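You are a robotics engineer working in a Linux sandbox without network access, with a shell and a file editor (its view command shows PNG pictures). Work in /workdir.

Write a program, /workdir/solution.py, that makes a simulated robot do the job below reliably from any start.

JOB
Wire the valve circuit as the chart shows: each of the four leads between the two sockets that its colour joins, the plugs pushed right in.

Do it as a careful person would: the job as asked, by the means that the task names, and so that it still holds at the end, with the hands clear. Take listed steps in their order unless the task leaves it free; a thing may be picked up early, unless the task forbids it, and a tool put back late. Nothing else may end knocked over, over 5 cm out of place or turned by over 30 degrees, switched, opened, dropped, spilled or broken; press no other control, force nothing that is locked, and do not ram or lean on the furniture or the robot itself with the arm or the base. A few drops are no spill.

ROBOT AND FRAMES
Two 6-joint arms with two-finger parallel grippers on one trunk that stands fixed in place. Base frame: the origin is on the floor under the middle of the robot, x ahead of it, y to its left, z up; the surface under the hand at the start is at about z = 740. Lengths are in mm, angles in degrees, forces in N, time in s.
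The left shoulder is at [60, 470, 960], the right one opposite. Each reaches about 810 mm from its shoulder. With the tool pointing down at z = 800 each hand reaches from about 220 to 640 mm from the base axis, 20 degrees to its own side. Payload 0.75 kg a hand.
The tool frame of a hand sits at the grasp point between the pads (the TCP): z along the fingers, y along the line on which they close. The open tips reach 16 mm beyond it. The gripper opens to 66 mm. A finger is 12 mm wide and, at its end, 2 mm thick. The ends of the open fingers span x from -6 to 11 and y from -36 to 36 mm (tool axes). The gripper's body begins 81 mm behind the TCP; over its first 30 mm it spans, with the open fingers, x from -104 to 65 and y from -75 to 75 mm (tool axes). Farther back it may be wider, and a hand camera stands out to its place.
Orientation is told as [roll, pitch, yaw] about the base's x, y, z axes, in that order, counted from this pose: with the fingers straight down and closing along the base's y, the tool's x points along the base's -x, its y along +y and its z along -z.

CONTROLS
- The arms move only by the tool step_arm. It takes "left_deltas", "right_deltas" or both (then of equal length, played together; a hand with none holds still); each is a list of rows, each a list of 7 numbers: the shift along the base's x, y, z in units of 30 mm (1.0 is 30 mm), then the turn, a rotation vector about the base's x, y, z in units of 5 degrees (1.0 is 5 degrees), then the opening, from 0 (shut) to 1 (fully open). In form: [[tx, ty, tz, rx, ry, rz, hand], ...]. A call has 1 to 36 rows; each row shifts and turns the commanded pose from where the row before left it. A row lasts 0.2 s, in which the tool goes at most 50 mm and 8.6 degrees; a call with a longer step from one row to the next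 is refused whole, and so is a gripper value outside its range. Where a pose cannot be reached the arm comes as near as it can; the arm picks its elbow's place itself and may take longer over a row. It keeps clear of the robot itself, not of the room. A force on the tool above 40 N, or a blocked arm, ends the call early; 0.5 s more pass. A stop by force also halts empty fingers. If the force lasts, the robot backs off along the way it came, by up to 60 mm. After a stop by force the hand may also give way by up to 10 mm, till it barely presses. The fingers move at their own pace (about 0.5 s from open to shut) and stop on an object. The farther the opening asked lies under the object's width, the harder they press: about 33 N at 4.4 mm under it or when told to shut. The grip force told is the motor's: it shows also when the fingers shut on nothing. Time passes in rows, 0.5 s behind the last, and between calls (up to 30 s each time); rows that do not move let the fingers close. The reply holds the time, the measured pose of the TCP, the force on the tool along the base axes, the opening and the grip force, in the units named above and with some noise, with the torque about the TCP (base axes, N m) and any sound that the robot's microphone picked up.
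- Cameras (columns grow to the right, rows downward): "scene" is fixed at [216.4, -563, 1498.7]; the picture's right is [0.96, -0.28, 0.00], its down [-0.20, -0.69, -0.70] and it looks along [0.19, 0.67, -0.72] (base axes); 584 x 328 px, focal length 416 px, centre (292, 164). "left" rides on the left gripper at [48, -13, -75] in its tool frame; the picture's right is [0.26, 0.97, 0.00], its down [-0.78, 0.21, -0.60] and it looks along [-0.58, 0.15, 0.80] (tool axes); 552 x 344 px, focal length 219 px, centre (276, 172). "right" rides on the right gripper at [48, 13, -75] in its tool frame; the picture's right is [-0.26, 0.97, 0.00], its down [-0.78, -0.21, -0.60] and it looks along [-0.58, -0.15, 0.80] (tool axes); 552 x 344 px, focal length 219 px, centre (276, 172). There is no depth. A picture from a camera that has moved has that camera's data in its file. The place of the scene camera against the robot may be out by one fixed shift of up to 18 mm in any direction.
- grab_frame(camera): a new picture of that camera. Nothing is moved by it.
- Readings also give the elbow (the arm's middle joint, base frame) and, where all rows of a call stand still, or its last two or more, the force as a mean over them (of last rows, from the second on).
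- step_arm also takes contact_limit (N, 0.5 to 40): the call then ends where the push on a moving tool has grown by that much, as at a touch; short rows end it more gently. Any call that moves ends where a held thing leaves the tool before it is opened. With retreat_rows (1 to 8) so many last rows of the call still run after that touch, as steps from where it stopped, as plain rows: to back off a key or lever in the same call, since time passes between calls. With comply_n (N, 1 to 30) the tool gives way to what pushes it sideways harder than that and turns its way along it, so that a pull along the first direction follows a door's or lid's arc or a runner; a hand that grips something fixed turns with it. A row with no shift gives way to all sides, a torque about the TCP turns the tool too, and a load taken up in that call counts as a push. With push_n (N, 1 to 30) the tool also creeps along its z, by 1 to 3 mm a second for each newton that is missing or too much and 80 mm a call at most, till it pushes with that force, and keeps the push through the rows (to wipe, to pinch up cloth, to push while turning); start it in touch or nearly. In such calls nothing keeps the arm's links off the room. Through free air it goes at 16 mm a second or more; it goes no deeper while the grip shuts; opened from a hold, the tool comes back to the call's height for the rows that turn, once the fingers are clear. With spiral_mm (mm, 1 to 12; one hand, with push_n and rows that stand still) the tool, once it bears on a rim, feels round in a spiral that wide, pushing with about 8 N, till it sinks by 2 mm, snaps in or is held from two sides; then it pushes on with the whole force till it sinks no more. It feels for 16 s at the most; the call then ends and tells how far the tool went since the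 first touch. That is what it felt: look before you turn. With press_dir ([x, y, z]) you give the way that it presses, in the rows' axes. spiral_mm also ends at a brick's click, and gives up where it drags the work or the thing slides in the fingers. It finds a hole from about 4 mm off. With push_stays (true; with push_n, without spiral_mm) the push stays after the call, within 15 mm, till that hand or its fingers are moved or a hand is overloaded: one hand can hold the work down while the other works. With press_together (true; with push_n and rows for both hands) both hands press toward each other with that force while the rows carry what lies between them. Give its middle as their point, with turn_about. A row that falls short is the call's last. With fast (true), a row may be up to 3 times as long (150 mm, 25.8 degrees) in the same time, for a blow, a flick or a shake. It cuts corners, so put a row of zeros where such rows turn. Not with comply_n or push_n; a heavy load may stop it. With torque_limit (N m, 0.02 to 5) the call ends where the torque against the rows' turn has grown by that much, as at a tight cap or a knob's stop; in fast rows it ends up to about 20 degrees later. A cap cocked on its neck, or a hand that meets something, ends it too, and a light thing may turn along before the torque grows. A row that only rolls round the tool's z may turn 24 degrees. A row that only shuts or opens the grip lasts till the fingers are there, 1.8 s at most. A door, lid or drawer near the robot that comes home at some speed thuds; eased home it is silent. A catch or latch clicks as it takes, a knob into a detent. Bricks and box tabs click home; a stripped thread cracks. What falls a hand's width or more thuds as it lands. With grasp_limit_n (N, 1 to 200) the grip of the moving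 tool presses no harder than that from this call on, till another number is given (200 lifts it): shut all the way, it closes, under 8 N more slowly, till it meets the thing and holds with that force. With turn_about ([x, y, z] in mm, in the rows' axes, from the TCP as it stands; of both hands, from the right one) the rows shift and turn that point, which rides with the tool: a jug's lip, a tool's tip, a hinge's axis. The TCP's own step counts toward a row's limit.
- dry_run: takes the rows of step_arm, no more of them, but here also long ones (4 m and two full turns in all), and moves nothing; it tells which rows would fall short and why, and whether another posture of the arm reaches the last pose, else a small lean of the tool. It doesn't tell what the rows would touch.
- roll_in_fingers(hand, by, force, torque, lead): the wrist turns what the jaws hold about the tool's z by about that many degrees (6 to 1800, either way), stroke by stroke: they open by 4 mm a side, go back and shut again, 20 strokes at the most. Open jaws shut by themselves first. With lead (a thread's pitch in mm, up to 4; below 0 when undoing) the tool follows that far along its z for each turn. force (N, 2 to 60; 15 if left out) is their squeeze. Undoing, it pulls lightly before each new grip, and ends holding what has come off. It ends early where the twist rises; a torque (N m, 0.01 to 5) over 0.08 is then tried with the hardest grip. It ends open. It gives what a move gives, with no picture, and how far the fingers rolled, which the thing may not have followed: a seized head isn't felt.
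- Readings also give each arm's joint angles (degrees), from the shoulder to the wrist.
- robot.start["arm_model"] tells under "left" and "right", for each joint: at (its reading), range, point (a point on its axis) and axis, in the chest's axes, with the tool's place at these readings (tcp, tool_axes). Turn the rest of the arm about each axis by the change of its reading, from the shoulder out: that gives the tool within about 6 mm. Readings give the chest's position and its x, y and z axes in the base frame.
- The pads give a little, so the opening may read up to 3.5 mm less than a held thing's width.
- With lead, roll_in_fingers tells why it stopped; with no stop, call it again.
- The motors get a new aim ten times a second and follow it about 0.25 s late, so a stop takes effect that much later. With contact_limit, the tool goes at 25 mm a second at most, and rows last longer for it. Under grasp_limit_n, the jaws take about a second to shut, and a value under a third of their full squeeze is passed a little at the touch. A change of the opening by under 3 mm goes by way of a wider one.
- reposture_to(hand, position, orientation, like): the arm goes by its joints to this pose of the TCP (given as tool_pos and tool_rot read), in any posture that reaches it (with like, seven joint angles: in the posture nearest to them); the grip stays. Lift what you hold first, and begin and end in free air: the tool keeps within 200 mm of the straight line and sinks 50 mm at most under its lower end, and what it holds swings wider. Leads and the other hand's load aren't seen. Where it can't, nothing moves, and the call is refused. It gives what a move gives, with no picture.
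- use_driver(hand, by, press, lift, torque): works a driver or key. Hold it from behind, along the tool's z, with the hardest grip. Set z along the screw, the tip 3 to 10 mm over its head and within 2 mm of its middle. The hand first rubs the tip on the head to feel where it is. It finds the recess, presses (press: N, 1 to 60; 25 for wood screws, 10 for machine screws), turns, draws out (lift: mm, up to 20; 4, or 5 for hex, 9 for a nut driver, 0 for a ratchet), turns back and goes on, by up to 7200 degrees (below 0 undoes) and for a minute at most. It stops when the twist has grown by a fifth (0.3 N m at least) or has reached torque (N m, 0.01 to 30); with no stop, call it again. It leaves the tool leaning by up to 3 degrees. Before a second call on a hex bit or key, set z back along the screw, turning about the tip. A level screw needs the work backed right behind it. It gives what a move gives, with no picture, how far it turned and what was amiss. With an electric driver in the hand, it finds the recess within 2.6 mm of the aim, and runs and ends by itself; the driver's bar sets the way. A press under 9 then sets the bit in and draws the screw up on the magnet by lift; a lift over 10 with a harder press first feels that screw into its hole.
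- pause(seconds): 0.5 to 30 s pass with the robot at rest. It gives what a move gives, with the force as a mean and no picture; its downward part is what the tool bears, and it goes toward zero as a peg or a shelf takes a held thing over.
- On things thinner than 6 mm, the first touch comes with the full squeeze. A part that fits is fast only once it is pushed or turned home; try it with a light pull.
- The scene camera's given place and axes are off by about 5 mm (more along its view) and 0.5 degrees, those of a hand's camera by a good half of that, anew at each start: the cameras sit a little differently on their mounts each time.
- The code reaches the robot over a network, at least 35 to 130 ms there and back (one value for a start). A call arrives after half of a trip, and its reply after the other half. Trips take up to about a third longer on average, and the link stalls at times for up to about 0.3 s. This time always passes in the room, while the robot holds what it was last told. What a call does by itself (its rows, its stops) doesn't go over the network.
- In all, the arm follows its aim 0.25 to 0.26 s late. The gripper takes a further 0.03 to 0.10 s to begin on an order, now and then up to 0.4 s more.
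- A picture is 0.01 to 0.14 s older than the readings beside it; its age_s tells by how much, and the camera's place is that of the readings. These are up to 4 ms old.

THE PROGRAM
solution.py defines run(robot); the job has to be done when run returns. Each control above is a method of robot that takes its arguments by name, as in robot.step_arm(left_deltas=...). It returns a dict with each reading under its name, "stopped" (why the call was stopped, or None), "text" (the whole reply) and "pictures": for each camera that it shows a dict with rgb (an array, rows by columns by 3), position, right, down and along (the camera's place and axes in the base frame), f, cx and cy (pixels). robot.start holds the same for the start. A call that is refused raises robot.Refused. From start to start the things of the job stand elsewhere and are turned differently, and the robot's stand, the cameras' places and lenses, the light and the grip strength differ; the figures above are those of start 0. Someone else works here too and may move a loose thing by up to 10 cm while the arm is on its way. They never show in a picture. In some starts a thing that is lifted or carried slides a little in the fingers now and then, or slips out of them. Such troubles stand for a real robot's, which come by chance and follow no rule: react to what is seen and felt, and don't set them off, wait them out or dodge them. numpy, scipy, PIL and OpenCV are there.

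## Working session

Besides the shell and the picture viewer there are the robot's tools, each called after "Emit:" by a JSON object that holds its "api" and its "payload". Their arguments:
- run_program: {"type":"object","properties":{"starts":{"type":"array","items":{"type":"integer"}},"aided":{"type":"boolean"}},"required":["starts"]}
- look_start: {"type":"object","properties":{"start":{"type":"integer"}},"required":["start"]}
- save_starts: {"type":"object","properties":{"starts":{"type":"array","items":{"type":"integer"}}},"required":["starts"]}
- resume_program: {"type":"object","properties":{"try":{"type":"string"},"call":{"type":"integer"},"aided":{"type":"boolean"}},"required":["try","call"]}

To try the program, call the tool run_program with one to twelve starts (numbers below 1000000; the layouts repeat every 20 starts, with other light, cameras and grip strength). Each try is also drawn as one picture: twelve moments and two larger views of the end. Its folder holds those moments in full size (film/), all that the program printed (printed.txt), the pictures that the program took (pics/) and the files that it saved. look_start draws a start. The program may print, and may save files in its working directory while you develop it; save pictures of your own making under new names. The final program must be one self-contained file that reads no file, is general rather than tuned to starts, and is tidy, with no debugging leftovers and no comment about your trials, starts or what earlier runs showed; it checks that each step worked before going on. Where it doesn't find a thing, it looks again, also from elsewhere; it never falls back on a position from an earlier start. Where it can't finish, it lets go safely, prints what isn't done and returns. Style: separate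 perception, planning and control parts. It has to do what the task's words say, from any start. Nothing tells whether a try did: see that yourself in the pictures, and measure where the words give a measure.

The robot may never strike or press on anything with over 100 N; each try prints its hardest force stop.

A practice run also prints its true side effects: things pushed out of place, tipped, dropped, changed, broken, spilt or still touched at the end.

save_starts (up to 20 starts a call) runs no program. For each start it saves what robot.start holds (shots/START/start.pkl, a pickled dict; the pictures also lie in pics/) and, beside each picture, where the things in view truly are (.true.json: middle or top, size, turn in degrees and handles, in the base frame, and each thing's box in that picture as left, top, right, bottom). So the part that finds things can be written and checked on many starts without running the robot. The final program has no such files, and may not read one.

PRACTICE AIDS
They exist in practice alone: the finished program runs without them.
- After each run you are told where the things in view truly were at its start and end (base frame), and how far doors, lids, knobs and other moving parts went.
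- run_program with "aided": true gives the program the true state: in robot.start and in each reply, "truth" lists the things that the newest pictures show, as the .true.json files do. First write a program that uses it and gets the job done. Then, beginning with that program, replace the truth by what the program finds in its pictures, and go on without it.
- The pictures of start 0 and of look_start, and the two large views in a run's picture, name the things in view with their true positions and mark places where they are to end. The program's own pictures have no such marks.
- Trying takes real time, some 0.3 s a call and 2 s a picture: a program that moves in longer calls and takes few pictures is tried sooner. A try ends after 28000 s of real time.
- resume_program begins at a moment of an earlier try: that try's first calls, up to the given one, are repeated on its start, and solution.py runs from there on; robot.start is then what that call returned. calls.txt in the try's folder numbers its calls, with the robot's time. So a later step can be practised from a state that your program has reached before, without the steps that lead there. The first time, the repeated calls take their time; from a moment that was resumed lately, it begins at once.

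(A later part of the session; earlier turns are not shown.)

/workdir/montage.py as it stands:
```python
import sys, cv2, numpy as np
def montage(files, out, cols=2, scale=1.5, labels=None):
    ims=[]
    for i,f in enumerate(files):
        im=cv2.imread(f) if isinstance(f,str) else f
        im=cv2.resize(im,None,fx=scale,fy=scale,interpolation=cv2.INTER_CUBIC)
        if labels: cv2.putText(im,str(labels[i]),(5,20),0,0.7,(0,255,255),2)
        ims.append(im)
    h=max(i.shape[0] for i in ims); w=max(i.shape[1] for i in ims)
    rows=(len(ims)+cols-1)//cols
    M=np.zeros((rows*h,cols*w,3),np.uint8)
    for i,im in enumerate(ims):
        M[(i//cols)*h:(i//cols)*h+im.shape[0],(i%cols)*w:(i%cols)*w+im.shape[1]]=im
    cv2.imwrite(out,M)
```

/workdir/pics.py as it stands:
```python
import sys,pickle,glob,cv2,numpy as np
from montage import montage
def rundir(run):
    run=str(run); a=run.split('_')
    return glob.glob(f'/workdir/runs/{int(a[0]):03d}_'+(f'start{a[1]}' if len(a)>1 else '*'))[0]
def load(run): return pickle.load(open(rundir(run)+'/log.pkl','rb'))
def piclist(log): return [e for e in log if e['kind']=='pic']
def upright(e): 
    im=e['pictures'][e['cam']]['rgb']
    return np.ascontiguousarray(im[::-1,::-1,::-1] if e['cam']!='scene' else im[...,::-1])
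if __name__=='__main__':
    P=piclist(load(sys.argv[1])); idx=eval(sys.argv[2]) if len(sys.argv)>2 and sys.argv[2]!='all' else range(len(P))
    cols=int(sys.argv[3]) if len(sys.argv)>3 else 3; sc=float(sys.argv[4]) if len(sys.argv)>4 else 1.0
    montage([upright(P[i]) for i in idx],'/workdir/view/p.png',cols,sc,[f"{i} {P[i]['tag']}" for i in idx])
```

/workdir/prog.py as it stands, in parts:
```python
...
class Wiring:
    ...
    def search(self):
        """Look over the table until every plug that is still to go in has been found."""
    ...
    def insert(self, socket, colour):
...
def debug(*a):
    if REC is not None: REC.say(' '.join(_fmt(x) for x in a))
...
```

```bash
cd /workdir && for s in 1 2 3 4; do echo "== $s"; grep -E 'held|SLID|STEP' runs/016_start$s/debug.txt | sed 's/Grasp.*//' | awk '/STEP/{printf "\n%s %s %s: ",$1,$2,$5; next} /SLID/{printf "S "; next} {sub(/.*held /,""); printf "%s  ",$0}' | sed 's/  */ /g' | cut -c1-170; echo; done; python3 - <<'EOF'
import sys; sys.path.insert(0,'/workdir')
from pics import *
A=piclist(load('16_1')); B=piclist(load('16_3'))
idx=[(A,i) for i in (51,52,53,54,56,57,59,60,61)]+[(B,i) for i in (37,38,39)]
montage([upright(P[i]) for P,i in idx],'/workdir/view/p.png',3,1.0,[str(i) for P,i in idx])
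EOF
```

```text
== 1

[14 p5 black: [ 0.2 0.1 -0.6 -0.1 -1.2 -0.6] 0.53 [ 0.4 0. -0.6 -0. -0.8 -0.4] 0.43 
[42 p11 green: [ 0.1 0.4 -0.2 0. -0.6 0.6] 0.49 [ 0. 0.7 -0.1 0. -0.6 0.4] 0.42 
[68 p17 green: [ 0.4 0.8 0.1 -0. 1. -0.3] 0.43 [ 0.3 0.9 0.4 -0. 0.7 -0.2] 0.47 [ 0.3 0.9 0.4 0. -2.1 0.1] 0.42 
[104 p24 blue: [-0. 1. -0.4 -0. -5.8 -0.1] 0.52 S [ 0. 1.1 0.1 -0. 0.6 -0.1] 0.45 
[131 p30 blue: 
[134 p31 blue: [ 0.4 -0. -1.4 -0.1 0. -0.5] 0.52 [ 0.4 -0.1 -1.3 -0. 0. -0.2] 0.48 
[160 p37 red: [ 0.8 -0.1 -1.5 -0. 0.9 -0.1] 0.52 [ 0.8 -0.2 -1.5 0. 0.7 0.1] 0.58 
[186 p43 black: [ 0.3 -0.1 -1.8 0.1 -0.6 0.4] 0.46 S [ 0.3 -0.4 -0.7 0.1 0.7 0.7] 0.46 
[212 p49 red: 
[215 p50 red: 
[233 p54 red: 
[241 p57 red: 
[253 p61 red: [ 3.4 0.7 -7.4 0.1 2.3 0.8] 0.41 S [ 2.5 0.1 -3.7 0.1 -0.9 0.9] 0.58 S 

== 2

[14 p5 black: 
[17 p6 red: [ 0.6 -0.3 -2. 0. 1.4 0.4] 0.53 S [ 0.1 -0.3 -0.6 -0. -0.5 -0.1] 0.54 
[42 p12 black: [-0.2 -0.4 -1. 0. 0.6 0.3] 0.52 [-0.2 -0.4 -1. 0. 0.7 0.3] 0.46 
[69 p18 black: [ 1. -0.6 -0.7 0. -2.5 0.2] 0.47 S [ 0.1 -0.6 -0.2 -0. -0.3 0.1] 0.44 
[94 p24 green: [ 0.6 0.1 -2.2 0. 0.9 -0.2] 0.48 S [ 0.4 0.2 -0.6 0. 1.1 0. ] 0.45 
[121 p30 blue: [ 0.1 -0.4 -2.4 0. 0.5 0.5] 0.48 S [ 0.2 -0.3 -0.3 0. -0.2 0.2] 0.39 
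[147 p36 blue: 
[164 p40 red: [ 0.7 -0.5 -1.4 0. 2.1 0.2] 0.61 [ 0.7 -0.5 -1.4 0. 1.7 0.1] 0.53 
[192 p46 green: 
[195 p47 green: [ 0.3 0.1 -1.2 0.1 1.1 0.4] 0.43 [ 0.3 0.2 -1.2 0. 0.7 0.2] 0.52 
[222 p53 blue: 
[224 p54 blue: [ 0.1 -0.1 -2.4 0. 0.8 0.3] 0.49 S [ 0.5 0.1 -1. 0. 1.1 0.2] 0.49 

== 3

[14 p5 green: [ 0.4 0.2 -2.3 0. -1.6 0.2] 0.50 S [ 0.3 0.7 -0.3 0. 0.5 0.3] 0.41 
[42 p11 blue: [-0.1 -0.4 -2.1 -0. -0.8 0. ] 0.45 S [ 0.4 -0.5 -0.8 -0. 0.3 0. ] 0.46 
[68 p17 blue: 
[85 p21 black: [ 0.2 -0. -2.3 0. -1.5 0.3] 0.52 S [ 0.4 -0.1 -0.7 0. 0.3 0.3] 0.42 
[111 p27 blue: [ 0.3 0.8 -2. 0. 3.5 -0. ] 0.48 [ 0.2 0.7 -1.8 0. 3.3 0.2] 0.42 
[154 p35 red: 
[173 p39 red: 
[190 p43 green: [-0.4 1. -0.5 0. -0.8 0.2] 0.48 [-0.4 1.1 -0.4 0. -0.1 0.2] 0.48 
[215 p49 black: 
[218 p50 black: [ 1.2 -0.1 -1.6 -0. 0.7 -0.2] 0.55 S [ 0.3 -0.3 -0.6 -0. 1. -0. ] 0.53 
[243 p56 red: [ 0.2 -0.1 -1.2 -0. 1. -0.3] 0.54 [ 0.2 -0.2 -1.1 -0. 1.7 -0.3] 0.49 
[285 p64 red: 
[289 p66 red: [-0.2 0. -1.3 -0.1 -1.8 -0.7] 0.54 S [ 0.2 -0.1 -0.5 -0.1 1.3 -0.7] 0.49 

== 4

[14 p5 green: [ 0.4 0.1 -2.1 0. -0.8 -0.2] 0.46 S [ 0.4 0.1 -0.6 0. 1. 0.1] 0.41 
[39 p11 red: [ 1.1 -0.2 -0.9 0. 0.7 0.2] 0.49 [ 0.8 -0.2 -0.3 -0.1 -1. -0.5] 0.50 
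[66 p17 black: [-0. -0.4 0.5 -0. -1.2 0.1] 0.54 [ 0. -0.4 0.5 -0. -1. 0.1] 0.43 
[92 p23 black: [-4.4 -0.7 1.2 0. -3.6 0.1] 0.49 S [-0.7 -0.5 1.1 0. -2. 0. ] 0.35 
[119 p29 blue: [ 1.5 -0.8 -0.5 0. 0.4 0.2] 0.43 S [ 1.2 -0.8 1.1 -0. 9.3 -0.1] 0.44 S [-0.1 -0.8 0.5 -0. 0.1 -0.1] 0.35 
[167 p40 blue: [ 0.8 -0.6 -0.3 0.1 0.6 0.6] 0.41 [ 0.8 -0.4 -0.1 0. -0.1 0.1] 0.32 [ 0.8 -0.5 -0.2 0. -1.9 0.2] 0.33 
[203 p47 red: 
[205 p48 red: [ 1.7 -0.4 -0.9 0. 0.4 0.4] 0.53 S [-0.5 -0.4 0.2 -0. 1.8 0. ] 0.38 
[231 p54 green: [-0.1 0.4 -0.3 -0. 1.7 -0.1] 0.48 [-0.1 0.5 -0.3 -0. 2.6 -0.2] 0.45 
[257 p60 blue: 
[269 p64 blue: 
```

View /workdir/view/p.png

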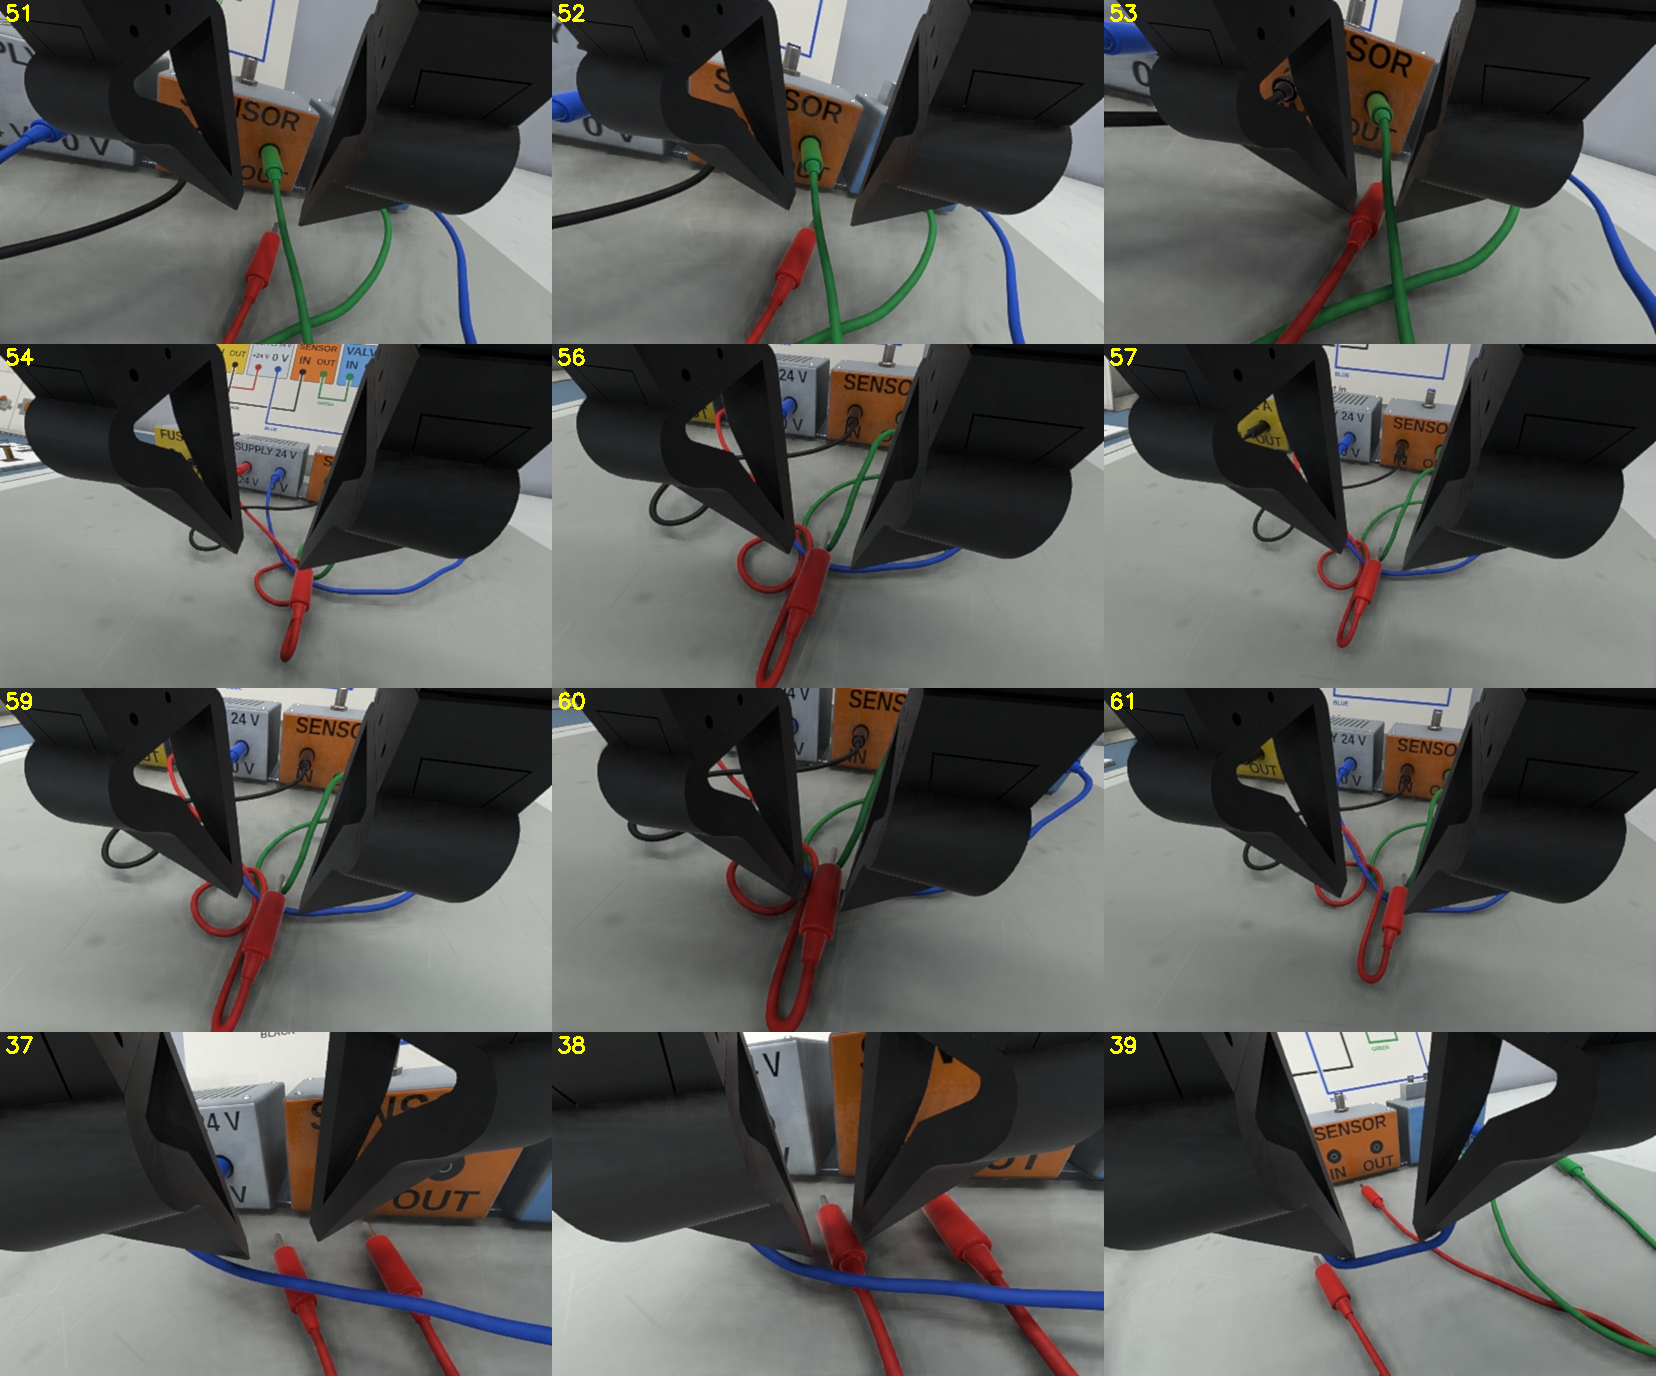

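```bash
cd /workdir && cat > t_seat.py <<'EOF'
import re,sys,glob,numpy as np
np.set_printoptions(precision=1,suppress=True,linewidth=200)
rows=[]
for f in sorted(sum([glob.glob(f'runs/{int(r):03d}_*/debug.txt') for r in sys.argv[1:]],[])):
    cur=None
    for l in open(f):
        if 'STEP' in l:
            m=re.search(r"STEP (\w+).*side='(\w+)', pitch=(\S+),",l); cur=dict(c=m[1],side=m[2],pitch=float(m[3]),slid=0,miss=0,tot=np.zeros(6))
        elif '] held' in l: cur['h']=np.array(re.search(r'held \[(.*?)\]',l)[1].split(),float)
        elif 'SLID' in l: cur['slid']+=1; cur['tot']+=cur['h']; cur['h']=np.zeros(6)
        elif 'MISS' in l: cur['miss']+=1
        elif '] press' in l: cur['p']=np.array(re.search(r'\[([^\[]*?)\]\s*$',l)[1].split(),float)
        elif '] depth' in l and cur and 'p' in cur and 'None' not in l:
            def up(h):
                t=np.radians(cur['pitch']); return h[0]*np.sin(t)-h[2]*np.cos(t)-32*np.radians(h[4])
            print(f[5:15],cur['c'][:3],cur['side'][0],cur['pitch'],'slid',cur['slid'],'miss',cur['miss'],'applied up %.1f'%up(cur['tot']),'residual up %.1f y %.1f'%(up(cur['h']),cur['h'][1]),'true up %.1f y %.1f'%(-cur['p'][2],-cur['p'][1]),'depth',cur['p'][0])
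            rows.append((up(cur['tot'])+up(cur['h']),up(cur['tot'])-cur['p'][2],cur['h'][1],-cur['p'][1])); cur=None
R=np.array(rows); print('fit vs true up: corr %.2f'%np.corrcoef(R[:,0],R[:,1])[0,1],'grasp err mean %.2f sd %.2f'%(R[:,1].mean(),R[:,1].std()),'fit err mean %.2f sd %.2f'%((R[:,1]-R[:,0]).mean(),(R[:,1]-R[:,0]).std()),np.polyfit(R[:,0],R[:,1],1)*10)
print('y corr %.2f'%np.corrcoef(R[:,2],R[:,3])[0,1],R[:,3].std().round(2),(R[:,3]-R[:,2]).std().round(2))
EOF
python3 t_seat.py 16
```

```text
016_start1 bla l -12.0 slid 0 miss 0 applied up -0.0 residual up 1.0 y 0.0 true up 0.5 y -0.4 depth 18.3
016_start1 gre r -12.0 slid 0 miss 0 applied up -0.0 residual up 0.4 y 0.7 true up -1.4 y 1.0 depth 17.1
016_start1 gre r -12.0 slid 0 miss 1 applied up -0.0 residual up 0.7 y 0.9 true up -1.4 y 1.7 depth 17.5
016_start1 blu r -20.0 slid 1 miss 0 applied up 3.6 residual up -0.4 y 1.1 true up -0.3 y 1.6 depth 17.7
016_start1 blu l -20.0 slid 0 miss 0 applied up -0.0 residual up 1.1 y -0.1 true up 2.0 y -0.1 depth 18.7
016_start1 red l -20.0 slid 0 miss 0 applied up -0.0 residual up 0.7 y -0.2 true up 1.3 y -0.5 depth 18.1
016_start1 bla l -20.0 slid 1 miss 0 applied up 1.9 residual up 0.2 y -0.4 true up 1.0 y 0.1 depth 17.0
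016_start1 red l -20.0 slid 2 miss 0 applied up 7.6 residual up -0.0 y 0.0 true up 0.3 y -0.9 depth 16.2
016_start2 red l -20.0 slid 1 miss 0 applied up 0.9 residual up 0.8 y -0.3 true up -1.9 y -0.3 depth 16.8
016_start2 bla l -12.0 slid 0 miss 0 applied up -0.0 residual up 0.6 y -0.4 true up -1.6 y -0.3 depth 17.3
016_start2 bla l -20.0 slid 1 miss 0 applied up 1.7 residual up 0.3 y -0.6 true up -0.2 y 0.3 depth 16.7
016_start2 gre r -12.0 slid 1 miss 0 applied up 1.5 residual up -0.1 y 0.2 true up -0.3 y -0.7 depth 16.7
016_start2 blu l -12.0 slid 1 miss 0 applied up 2.0 residual up 0.4 y -0.3 true up -0.5 y 0.1 depth 17.0
016_start2 red l -20.0 slid 0 miss 0 applied up -0.0 residual up 0.1 y -0.5 true up -0.3 y 0.5 depth 18.0
016_start2 gre r -20.0 slid 0 miss 0 applied up -0.0 residual up 0.6 y 0.2 true up 0.8 y -1.1 depth 16.7
016_start2 blu r -12.0 slid 1 miss 0 applied up 1.9 residual up 0.3 y 0.1 true up 0.2 y -0.6 depth 17.0
016_start3 gre r -12.0 slid 1 miss 0 applied up 3.1 residual up -0.0 y 0.7 true up -0.7 y 0.1 depth 17.1
016_start3 blu l -20.0 slid 1 miss 0 applied up 2.5 residual up 0.4 y -0.5 true up 0.4 y 0.6 depth 16.3
016_start3 bla l -12.0 slid 1 miss 0 applied up 3.0 residual up 0.4 y -0.1 true up -0.3 y 0.5 depth 16.8
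016_start3 blu r -12.0 slid 0 miss 0 applied up -0.0 residual up -0.1 y 0.7 true up -1.6 y 0.8 depth 11.2Traceback (most recent call last):
  File "/workdir/t_seat.py", line 12, in <module>
    elif '] press' in l: cur['p']=np.array(re.search(r'\[([^\[]*?)\]\s*$',l)[1].split(),float)
                         ~~~^^^^^
TypeError: 'NoneType' object does not support item assignment
```

```bash
cd /workdir && ls && ls src runs && wc -l src/* && cat build.py && cat src/a_head.py src/b_geom.py
```

```text
__pycache__
build.py
dbg.sh
dev.py
exp12.py
exp9.py
fits.pkl
kin.py
meas.py
meas2.py
montage.py
o.txt
pics
pics.py
prog.py
rec.py
replay.py
runs
shots
solution.py
src
src_v1
start0
t_chart.py
t_dep.py
t_err.py
t_fing.py
t_fing2.py
t_fing3.py
t_geo.py
t_held.py
t_k.py
t_mask.py
t_match.py
t_plug.py
t_rail.py
t_seat.py
t_shape.py
t_shape2.py
t_stiff.py
t_view.py
t_z.py
view
runs:
002_start4
003_start4
004_start4
005_start4
006_start4
007_start0
007_start2
007_start9
008_start0
009_start0
010_start0
011_start0
012_start0
013_start0
014_start0
015_start0
016_start1
016_start2
016_start3
016_start4

src:
a_head.py
b_geom.py
c_vis.py
d_plug.py
e_model.py
f_plan.py
g_arm.py
h_job.py
   46 src/a_head.py
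   70 src/b_geom.py
  243 src/c_vis.py
  262 src/d_plug.py
  118 src/e_model.py
  245 src/f_plan.py
  149 src/g_arm.py
  290 src/h_job.py
 1423 total
import glob,sys,re
def source(): return ''.join(open(f).read() for f in sorted(glob.glob('/workdir/src/*.py')))
DEV='''

# ---- DEV
REC=None
def _fmt(a):
    if isinstance(a,(list,tuple)): return '('+' '.join(_fmt(x) for x in a)+')'
    if isinstance(a,(float,np.floating)): return '%.2f'%a
    return str(a)
def debug(*a):
    if REC is not None: REC.say(' '.join(_fmt(x) for x in a))
def record(view):
    if REC is not None: REC.note(camera=(view.camera.R,view.camera.p),tool=(view.tool.R,view.tool.p),ground=view.ground,on_rail=view.on_rail)
    return view
'''
SOL='''import sys; sys.path.insert(0,'/workdir')
import traceback
from rec import Rec
%s
_run=run
def run(robot):
    global REC
    REC=Rec(robot)
    try: _run(REC)
    except Exception: traceback.print_exc(file=sys.stdout); REC.say(traceback.format_exc())
    REC.save()
'''
if __name__=='__main__':
    open('/workdir/prog.py','w').write(source()+DEV)
    if 'dev' in sys.argv: open('/workdir/solution.py','w').write(SOL%(source().replace('print(f"Setback: {setback}.")','print(f"Setback: {setback}."); debug("SETBACK",setback)')+DEV))
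"""Wire the valve circuit: plug each lead into the two sockets that the chart gives for its colour.

The file has four parts: geometry, perception, planning and control. Lengths are in mm, angles in degrees.
Unless said otherwise, poses are in the rail's frame. It lies in the modules' fronts, in the middle of the
row of sockets, with x into the fronts, y to the left and z up.
"""
import itertools
from collections import Counter
from dataclasses import dataclass
from functools import cached_property

import cv2
import numpy as np
from scipy import ndimage
from scipy.linalg import block_diag
from scipy.optimize import nnls
from scipy.spatial.transform import Rotation

# ======================================================================================
# Geometry
# ======================================================================================

SIDES = {"left": 1, "right": -1}
FULL_OPENING = 66.0
TOOL_DOWN = np.diag([-1.0, 1.0, -1.0])
# Sections through a finger, in the tool's frame: z, least and greatest x, least and greatest y outside the pad.
FINGER = ((16.0, -2.1, 7.8, 0.0, 1.8), (-29.6, -17.3, 17.0, 4.2, 21.8),
          (-43.0, -21.0, 24.0, 5.8, 35.0), (-55.0, -24.0, 20.0, 6.8, 35.0), (-81.0, -30.0, 12.0, 8.5, 26.0))
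PAD = np.array([2.6, 0.0, 10.5])

TABLE_HEIGHT = 740.0    # in the base frame
TABLE_Z = -40.0
FORWARD, LEFT, UP = np.eye(3)
MODULE_Y = 124.0 * np.array([1.5, 0.5, -0.5, -1.5])
SOCKET_Y = (MODULE_Y[:, None] + 51.6 * np.array([0.5, -0.5])).ravel()
SOCKETS = np.column_stack([np.zeros(8), SOCKET_Y, np.zeros(8)])
SOCKET_RADIUS = 8.25
FACE_DEPTH, FACE_HALF_WIDTH, FACE_TOP, FACE_BOTTOM = 0.4, 54.4, 36.5, -32.3

# A plug's frame lies in the middle of its body, with x toward the pin. Parts are (x, radius) rings.
PLUG_RADIUS, BODY_END, PIN_LENGTH = 6.0, 16.0, 16.0
PIN_TIP = np.array([BODY_END + PIN_LENGTH, 0.0, 0.0])
PLUG_BODY = ((-BODY_END, 5.2), (-15.2, 6.1), (15.0, PLUG_RADIUS), (BODY_END, 5.0))
PLUG_SLEEVE = ((-26.2, 2.6), (-BODY_END, 4.0))
LYING_Z = TABLE_Z + 6.5
COLOURS = ("red", "black", "blue", "green")


def rotation(vector):
    """Matrix of a rotation vector."""
    return Rotation.from_rotvec(vector, degrees=True).as_matrix()


def rotation_vector(matrix):
    return Rotation.from_matrix(matrix).as_rotvec(degrees=True)


def unit(vectors):
    return vectors / np.maximum(np.linalg.norm(vectors, axis=-1, keepdims=True), 1e-9)


@dataclass(eq=False)
class Pose:
    R: np.ndarray
    p: np.ndarray

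    def __matmul__(self, other):
        return Pose(self.R @ other.R, self.R @ other.p + self.p)

    def __call__(self, points):
        return np.asarray(points) @ self.R.T + self.p

    def inverse(self):
        return Pose(self.R.T, -self.R.T @ self.p)

    def shifted(self, offset):
        return Pose(self.R, self.p + offset)

    def moved(self, step):
        """Shifted by step[:3] and turned about its own origin by step[3:], in the outer axes."""
        return Pose(rotation(step[3:]) @ self.R, self.p + step[:3])

    def step_to(self, other):
        return np.r_[other.p - self.p, rotation_vector(other.R @ self.R.T)]

    @property
    def heading(self):
        return np.degrees(np.arctan2(self.R[1, 0], self.R[0, 0]))


IDENTITY = Pose(np.eye(3), np.zeros(3))


def tool_pose(position, angles):
    """Pose of a tool from its place and [roll, pitch, yaw]."""
    return Pose(Rotation.from_euler("xyz", angles, degrees=True).as_matrix() @ TOOL_DOWN, np.array(position, float))


def finger_sections(opening):
    """Corners of the two fingers' sections in the tool's frame: (finger, section, corner, xyz)."""
    return np.array([[[(x, side * (opening / 2 + y), z) for x in (x0, x1) for y in (y0, y1)]
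                      for z, x0, x1, y0, y1 in FINGER] for side in (1, -1)])


def plug_rings(part):
    angles = np.linspace(0, 2 * np.pi, 28, endpoint=False)
    return np.concatenate([np.column_stack([np.full(28, x), r * np.cos(angles), r * np.sin(angles)]) for x, r in part])


def lying_plug(x, y, yaw):
    return Pose(rotation([0, 0, yaw]), np.array([x, y, LYING_Z]))


def plug_in_socket(socket, depth=PIN_LENGTH, roll=0.0):
    """A plug in line with a socket, its pin that deep in it."""
    return Pose(rotation([roll, 0, 0]), SOCKETS[socket] + depth * FORWARD - PIN_TIP)
```

```bash
cd /workdir && cat src/c_vis.py
```

```text
# ======================================================================================
# Perception
# ======================================================================================

class Picture:
    """One camera picture. Pixel coordinates are array indices (column, row)."""

    def __init__(self, data):
        self.rgb = data["rgb"].astype(np.float32)
        self.f = data["f"]
        self.centre = np.array([data["cx"], data["cy"]]) - 0.5
        axes = np.column_stack([data["right"], data["down"], data["along"]])
        self.read_pose = Pose(Rotation.from_matrix(axes).as_matrix(), np.array(data["position"], float))
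        self.hidden = np.zeros(self.rgb.shape[:2], np.float32)

    def project(self, camera, points):
        local = (points - camera.p) @ camera.R
        return self.f * local[..., :2] / np.maximum(local[..., 2:], 1.0) + self.centre

    def on_level(self, camera, pixels, z):
        """Where the pixels' rays meet the level z."""
        rays = np.concatenate([(pixels - self.centre) / self.f, np.ones_like(pixels[..., :1])], axis=-1) @ camera.R.T
        return camera.p + rays * ((z - camera.p[2]) / np.minimum(rays[..., 2:], -1e-3))

    def pose_jacobian(self, camera, points, pivot=None):
        """Change of the points' pixels, (n, 2, 6), as the camera shifts and turns about the pivot or itself."""
        offset = points - (camera.p if pivot is None else pivot)
        local = (points - camera.p) @ camera.R
        depth = np.maximum(local[:, 2], 1.0)
        lens = np.zeros((len(points), 2, 3))
        lens[:, 0, 0] = lens[:, 1, 1] = 1.0
        lens[:, :, 2] = -local[:, :2] / depth[:, None]
        by_point = lens @ camera.R.T * (self.f / depth)[:, None, None]
        return np.concatenate([-by_point, np.radians(np.cross(by_point, offset[:, None]))], axis=2)

    def sample(self, pixels, image=None, outside=0.0):
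        image = self.rgb if image is None else image
        flat = np.clip(pixels, -1e4, 1e4).astype(np.float32).reshape(-1, pixels.shape[-2], 2)
        values = cv2.remap(image, flat, None, cv2.INTER_LINEAR, borderValue=(outside,) * 3)
        return values.reshape(pixels.shape[:-1] + image.shape[2:])

    def hide_fingers(self, mount, opening):
        """Mark the dark pixels where the fingers should be; mount is the camera in the tool's frame."""
        shape = np.zeros(self.hidden.shape, np.uint8)
        for finger in finger_sections(opening):
            for near, far in zip(finger, finger[1:]):
                cv2.fillConvexPoly(shape, np.round(hull_of(self, mount, np.vstack([near, far]))).astype(np.int32), 1)
        shape = cv2.dilate(shape, np.ones((5, 5)))
        dark = (self.rgb.max(axis=2) < 95) & (np.ptp(self.rgb, axis=2) < 30)
        self.hidden = cv2.morphologyEx(shape * dark, cv2.MORPH_OPEN, np.ones((5, 5))).astype(np.float32)

    def shows(self, pixels):
        """Which pixels lie in the picture and not behind the hand's own fingers."""
        return self.sample(pixels, self.hidden, outside=1.0) < 0.01


def find_edges(picture, pixels, normals, reach, accept):
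    """Along each normal, the offset of the strongest edge whose two sides pass accept(inner, outer)."""
    half = int(np.ceil(2 * reach)) + 1
    offsets = 0.5 * np.arange(-half - 5, half + 6)
    line = pixels[:, None] + normals[:, None] * offsets[:, None]
    colours = ndimage.gaussian_filter1d(picture.sample(line), 0.8, axis=1)
    shown = picture.shows(line)
    slope = np.linalg.norm(colours[:, 6:-4] - colours[:, 4:-6], axis=2)
    usable = accept(colours[:, :-10], colours[:, 10:]) & shown[:, :-10] & shown[:, 10:]
    peak = (slope[:, 1:-1] >= slope[:, :-2]) & (slope[:, 1:-1] > slope[:, 2:]) & usable[:, 1:-1]
    middle = offsets[6:-6]
    score = np.where(peak, slope[:, 1:-1] * np.exp(-0.7 * (middle / reach) ** 2), 0.0)
    best, rows = score.argmax(axis=1), np.arange(len(pixels))
    before, at, after = (slope[rows, best + k] for k in range(3))
    shift = 0.25 * (after - before) / np.maximum(2 * at - before - after, 1e-6)
    return middle[best] + np.clip(shift, -0.25, 0.25), score[rows, best] > 3.0


def outward_normals(pixels, along, outward):
    """Unit normals of an outline in the picture, from neighbours along it and just outside it."""
    tangent = unit(along - pixels)
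    normals = np.column_stack([tangent[:, 1], -tangent[:, 0]])
    return normals * np.sign(((outward - pixels) * normals).sum(axis=1))[:, None]


def face_grid(y, z):
    yy, zz = np.meshgrid(y, z)
    return np.stack([np.zeros_like(yy), yy, zz], axis=-1)


SPOT_NOISE = 1.2    # pixels


def socket_candidates(picture, camera):
    """Pixels of round dark spots of a socket's size near the row; camera is in the rail's frame."""
    pixels = picture.project(camera, face_grid(np.arange(-420.0, 420.0), np.arange(-100.0, 100.0)))
    bright = cv2.GaussianBlur(picture.sample(pixels).max(axis=2), (0, 0), 0.8)

    def ring(radius, count):
        angles = np.linspace(0, 2 * np.pi, count, endpoint=False)
        return [np.roll(bright, (round(radius * np.sin(a)), round(radius * np.cos(a))), (0, 1)) for a in angles]

    around = np.min(ring(11.5, 16), axis=0)
    spot = np.max(ring(5.2, 8) + [0.8 * bright], axis=0)
    score = cv2.GaussianBlur((around - spot) / (around + 25.0), (0, 0), 1.0)
    peaks = (score > 0.13) & (score == ndimage.maximum_filter(score, 15)) & picture.shows(pixels)
    return pixels[peaks][np.argsort(-score[peaks])[:14]]


def fit_to_sockets(picture, prior, spread, sockets, pixels):
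    """Camera pose that puts the given sockets on the given pixels, its covariance and its cost."""
    camera, weight = prior, np.linalg.inv(spread)
    for _ in range(3):
        jacobian = picture.pose_jacobian(camera, SOCKETS[sockets]).reshape(-1, 6) / SPOT_NOISE
        miss = (pixels - picture.project(camera, SOCKETS[sockets])).ravel() / SPOT_NOISE
        covariance = np.linalg.inv(weight + jacobian.T @ jacobian)
        camera = camera.moved(covariance @ (jacobian.T @ miss + weight @ camera.step_to(prior)))
        if camera.p[0] > -20 or ((SOCKETS[sockets] - camera.p) @ camera.R[:, 2]).min() < 20:
            return prior, spread, np.inf
    miss = (pixels - picture.project(camera, SOCKETS[sockets])).ravel() / SPOT_NOISE
    away = prior.step_to(camera)
    return camera, covariance, miss @ miss + away @ weight @ away


def match_sockets(picture, prior, spread):
    """Rough camera pose from the dark spots that best fit the row of sockets, or None."""
    spots = socket_candidates(picture, prior)

    def surprise(camera, covariance):
        """Squared distance of each spot from each socket, in standard deviations."""
        jacobian = picture.pose_jacobian(camera, SOCKETS)
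        gate = np.linalg.inv(jacobian @ covariance @ jacobian.transpose(0, 2, 1) + SPOT_NOISE ** 2 * np.eye(2))
        gaps = spots[:, None] - picture.project(camera, SOCKETS)
        return np.einsum("ski,kij,skj->sk", gaps, gate, gaps)

    best, best_score = None, 8.0
    for (a, i), (b, j) in itertools.permutations(np.argwhere(surprise(prior, spread) < 25), 2):
        chosen, sockets = [a, b], [i, j]
        while a != b and 0 < j - i < 3:
            camera, covariance, cost = fit_to_sockets(picture, prior, spread, sockets, spots[chosen])
            if 12 * len(sockets) - cost > best_score:
                best, best_score = camera, 12 * len(sockets) - cost
            others = surprise(camera, covariance)
            others[chosen] = others[:, sockets] = np.inf
            if cost > 40 or others.min() > 12:
                break
            spot, socket = np.unravel_index(others.argmin(), others.shape)
            chosen, sockets = chosen + [spot], sockets + [socket]
    return best


def rail_outline():
    """Points on the sockets' rims and the fronts' borders: place, way outward, module, socket or -1."""
    rows = []
    for k, socket in enumerate(SOCKETS):
        for angle in np.linspace(0, 2 * np.pi, 20, endpoint=False):
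            out = np.array([0, np.cos(angle), np.sin(angle)])
            rows.append((socket + SOCKET_RADIUS * out, out, k // 2, k))
    for m, middle in enumerate(MODULE_Y):
        for y in middle + np.linspace(-50, 50, 16):
            rows += [([FACE_DEPTH, y, FACE_TOP], [0, 0, 1], m, -1), ([FACE_DEPTH, y, FACE_BOTTOM], [0, 0, -1], m, -1)]
        for z, side in itertools.product(np.linspace(-27, 31, 10), (1, -1)):
            rows.append(([FACE_DEPTH, middle + side * FACE_HALF_WIDTH, z], [0, side, 0], m, -1))
    return tuple(np.array(column) for column in zip(*rows))


RAIL_POINTS, RAIL_OUTWARD, RAIL_MODULE, RAIL_SOCKET = rail_outline()


def face_colours(picture, camera):
    """Ground colour of each module's front; NaN where too little of it shows."""
    colours = np.full((4, 3), np.nan)
    for m, middle in enumerate(MODULE_Y):
        pixels = picture.project(camera, face_grid(middle + np.linspace(-48, 48, 33), np.linspace(-27, 31, 20)))
        values = picture.sample(pixels)[picture.shows(pixels)]
        values = values[values.max(axis=1) > 85]
        if len(values) >= 20:
            colours[m] = np.median(values, axis=0)
    return colours


def like_colour(colours, wanted, tolerance):
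    """True where colours have the wanted hue and roughly its brightness."""
    level = colours.sum(axis=-1) / wanted.sum(axis=-1)
    hue = np.linalg.norm(unit(colours) - unit(wanted), axis=-1)
    return (hue < tolerance) & (level > 0.6) & (level < 1.5)


@dataclass
class RailFit:
    camera: Pose              # in the rail's frame
    measured: Pose            # the same, from this picture alone
    covariance: np.ndarray    # of the measured pose
    whole: bool               # whether both end modules show, so that no module is taken for another
    edges: int


def track_rail(picture, prior, spread, start, taken):
    """Camera pose in the rail's frame from the outlines of the sockets and the fronts, or None.

    The search begins at the pose start; taken are the sockets whose rims lie partly behind a plug.
    """
    camera = start
    free = ~np.isin(RAIL_SOCKET, list(taken)) | (RAIL_OUTWARD[:, 2] > 0.4)
    blur = np.zeros(2)    # how far the lens moves the borders and the rims outward, in pixels
    weight = np.linalg.inv(block_diag(spread, 0.25 ** 2 * np.eye(2)))
    on_socket = (RAIL_SOCKET >= 0)[:, None]
    for widest in (7.0, 4.0, 2.5, 2.0, 1.5):
        face = face_colours(picture, camera)[RAIL_MODULE][:, None]

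        def accept(inner, outer):
            rim = like_colour(outer, face, 0.16) & (inner.max(axis=2) < 0.72 * outer.max(axis=2))
            border = like_colour(inner, face, 0.13) & (np.linalg.norm(outer - inner, axis=2) > 22)
            return np.where(on_socket, rim, border)

        pixels = picture.project(camera, RAIL_POINTS)
        normals = outward_normals(pixels, picture.project(camera, RAIL_POINTS + np.cross([1, 0, 0], RAIL_OUTWARD)),
                                  picture.project(camera, RAIL_POINTS + RAIL_OUTWARD))
        offsets, found = find_edges(picture, pixels, normals, widest, accept)
        found &= free
        if found.sum() < 25:
            return None
        points, normals = RAIL_POINTS[found], normals[found]
        edges = pixels[found] + normals * offsets[found, None]
        rim, bottom = RAIL_SOCKET[found] >= 0, RAIL_OUTWARD[found, 2] < -0.5
        noise = np.where(rim, 0.35, np.where(bottom, 0.6, 1.0))
        for _ in range(4):
            miss = ((edges - picture.project(camera, points)) * normals).sum(axis=1) - blur[1 * rim]
            trust = 1 / (1 + (miss / (0.35 * widest)) ** 2) ** 2 / noise ** 2
            jacobian = np.einsum("ni,nij->nj", normals, picture.pose_jacobian(camera, points))
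            jacobian = np.column_stack([jacobian, ~rim, rim])
            covariance = np.linalg.inv(weight + jacobian.T * trust @ jacobian)
            step = covariance @ (jacobian.T @ (trust * miss) + weight @ np.r_[camera.step_to(prior), -blur])
            camera, blur = camera.moved(step[:6]), blur + step[6:]
    good = np.abs(miss) < 0.8
    rims = np.bincount(RAIL_SOCKET[found][good] + 1, minlength=9)[1:] / 20
    if good.mean() < 0.6 or good.sum() < 25:
        return None
    # The pose that the picture alone asks for, so that the prior is not counted twice.
    information = jacobian.T * trust @ jacobian + block_diag(np.diag([1e-4] * 3 + [1e-3] * 3), weight[6:, 6:])
    alone = np.linalg.inv(information)
    step = alone @ (jacobian.T @ (trust * miss) - np.r_[np.zeros(6), weight[6:, 6:] @ blur])
    fit = RailFit(camera, camera.moved(step[:6]), alone[:6, :6], min(rims[:2].max(), rims[-2:].max()) > 0.4, int(good.sum()))
    fit.debug = (np.flatnonzero(found), edges, miss)
    return fit
```

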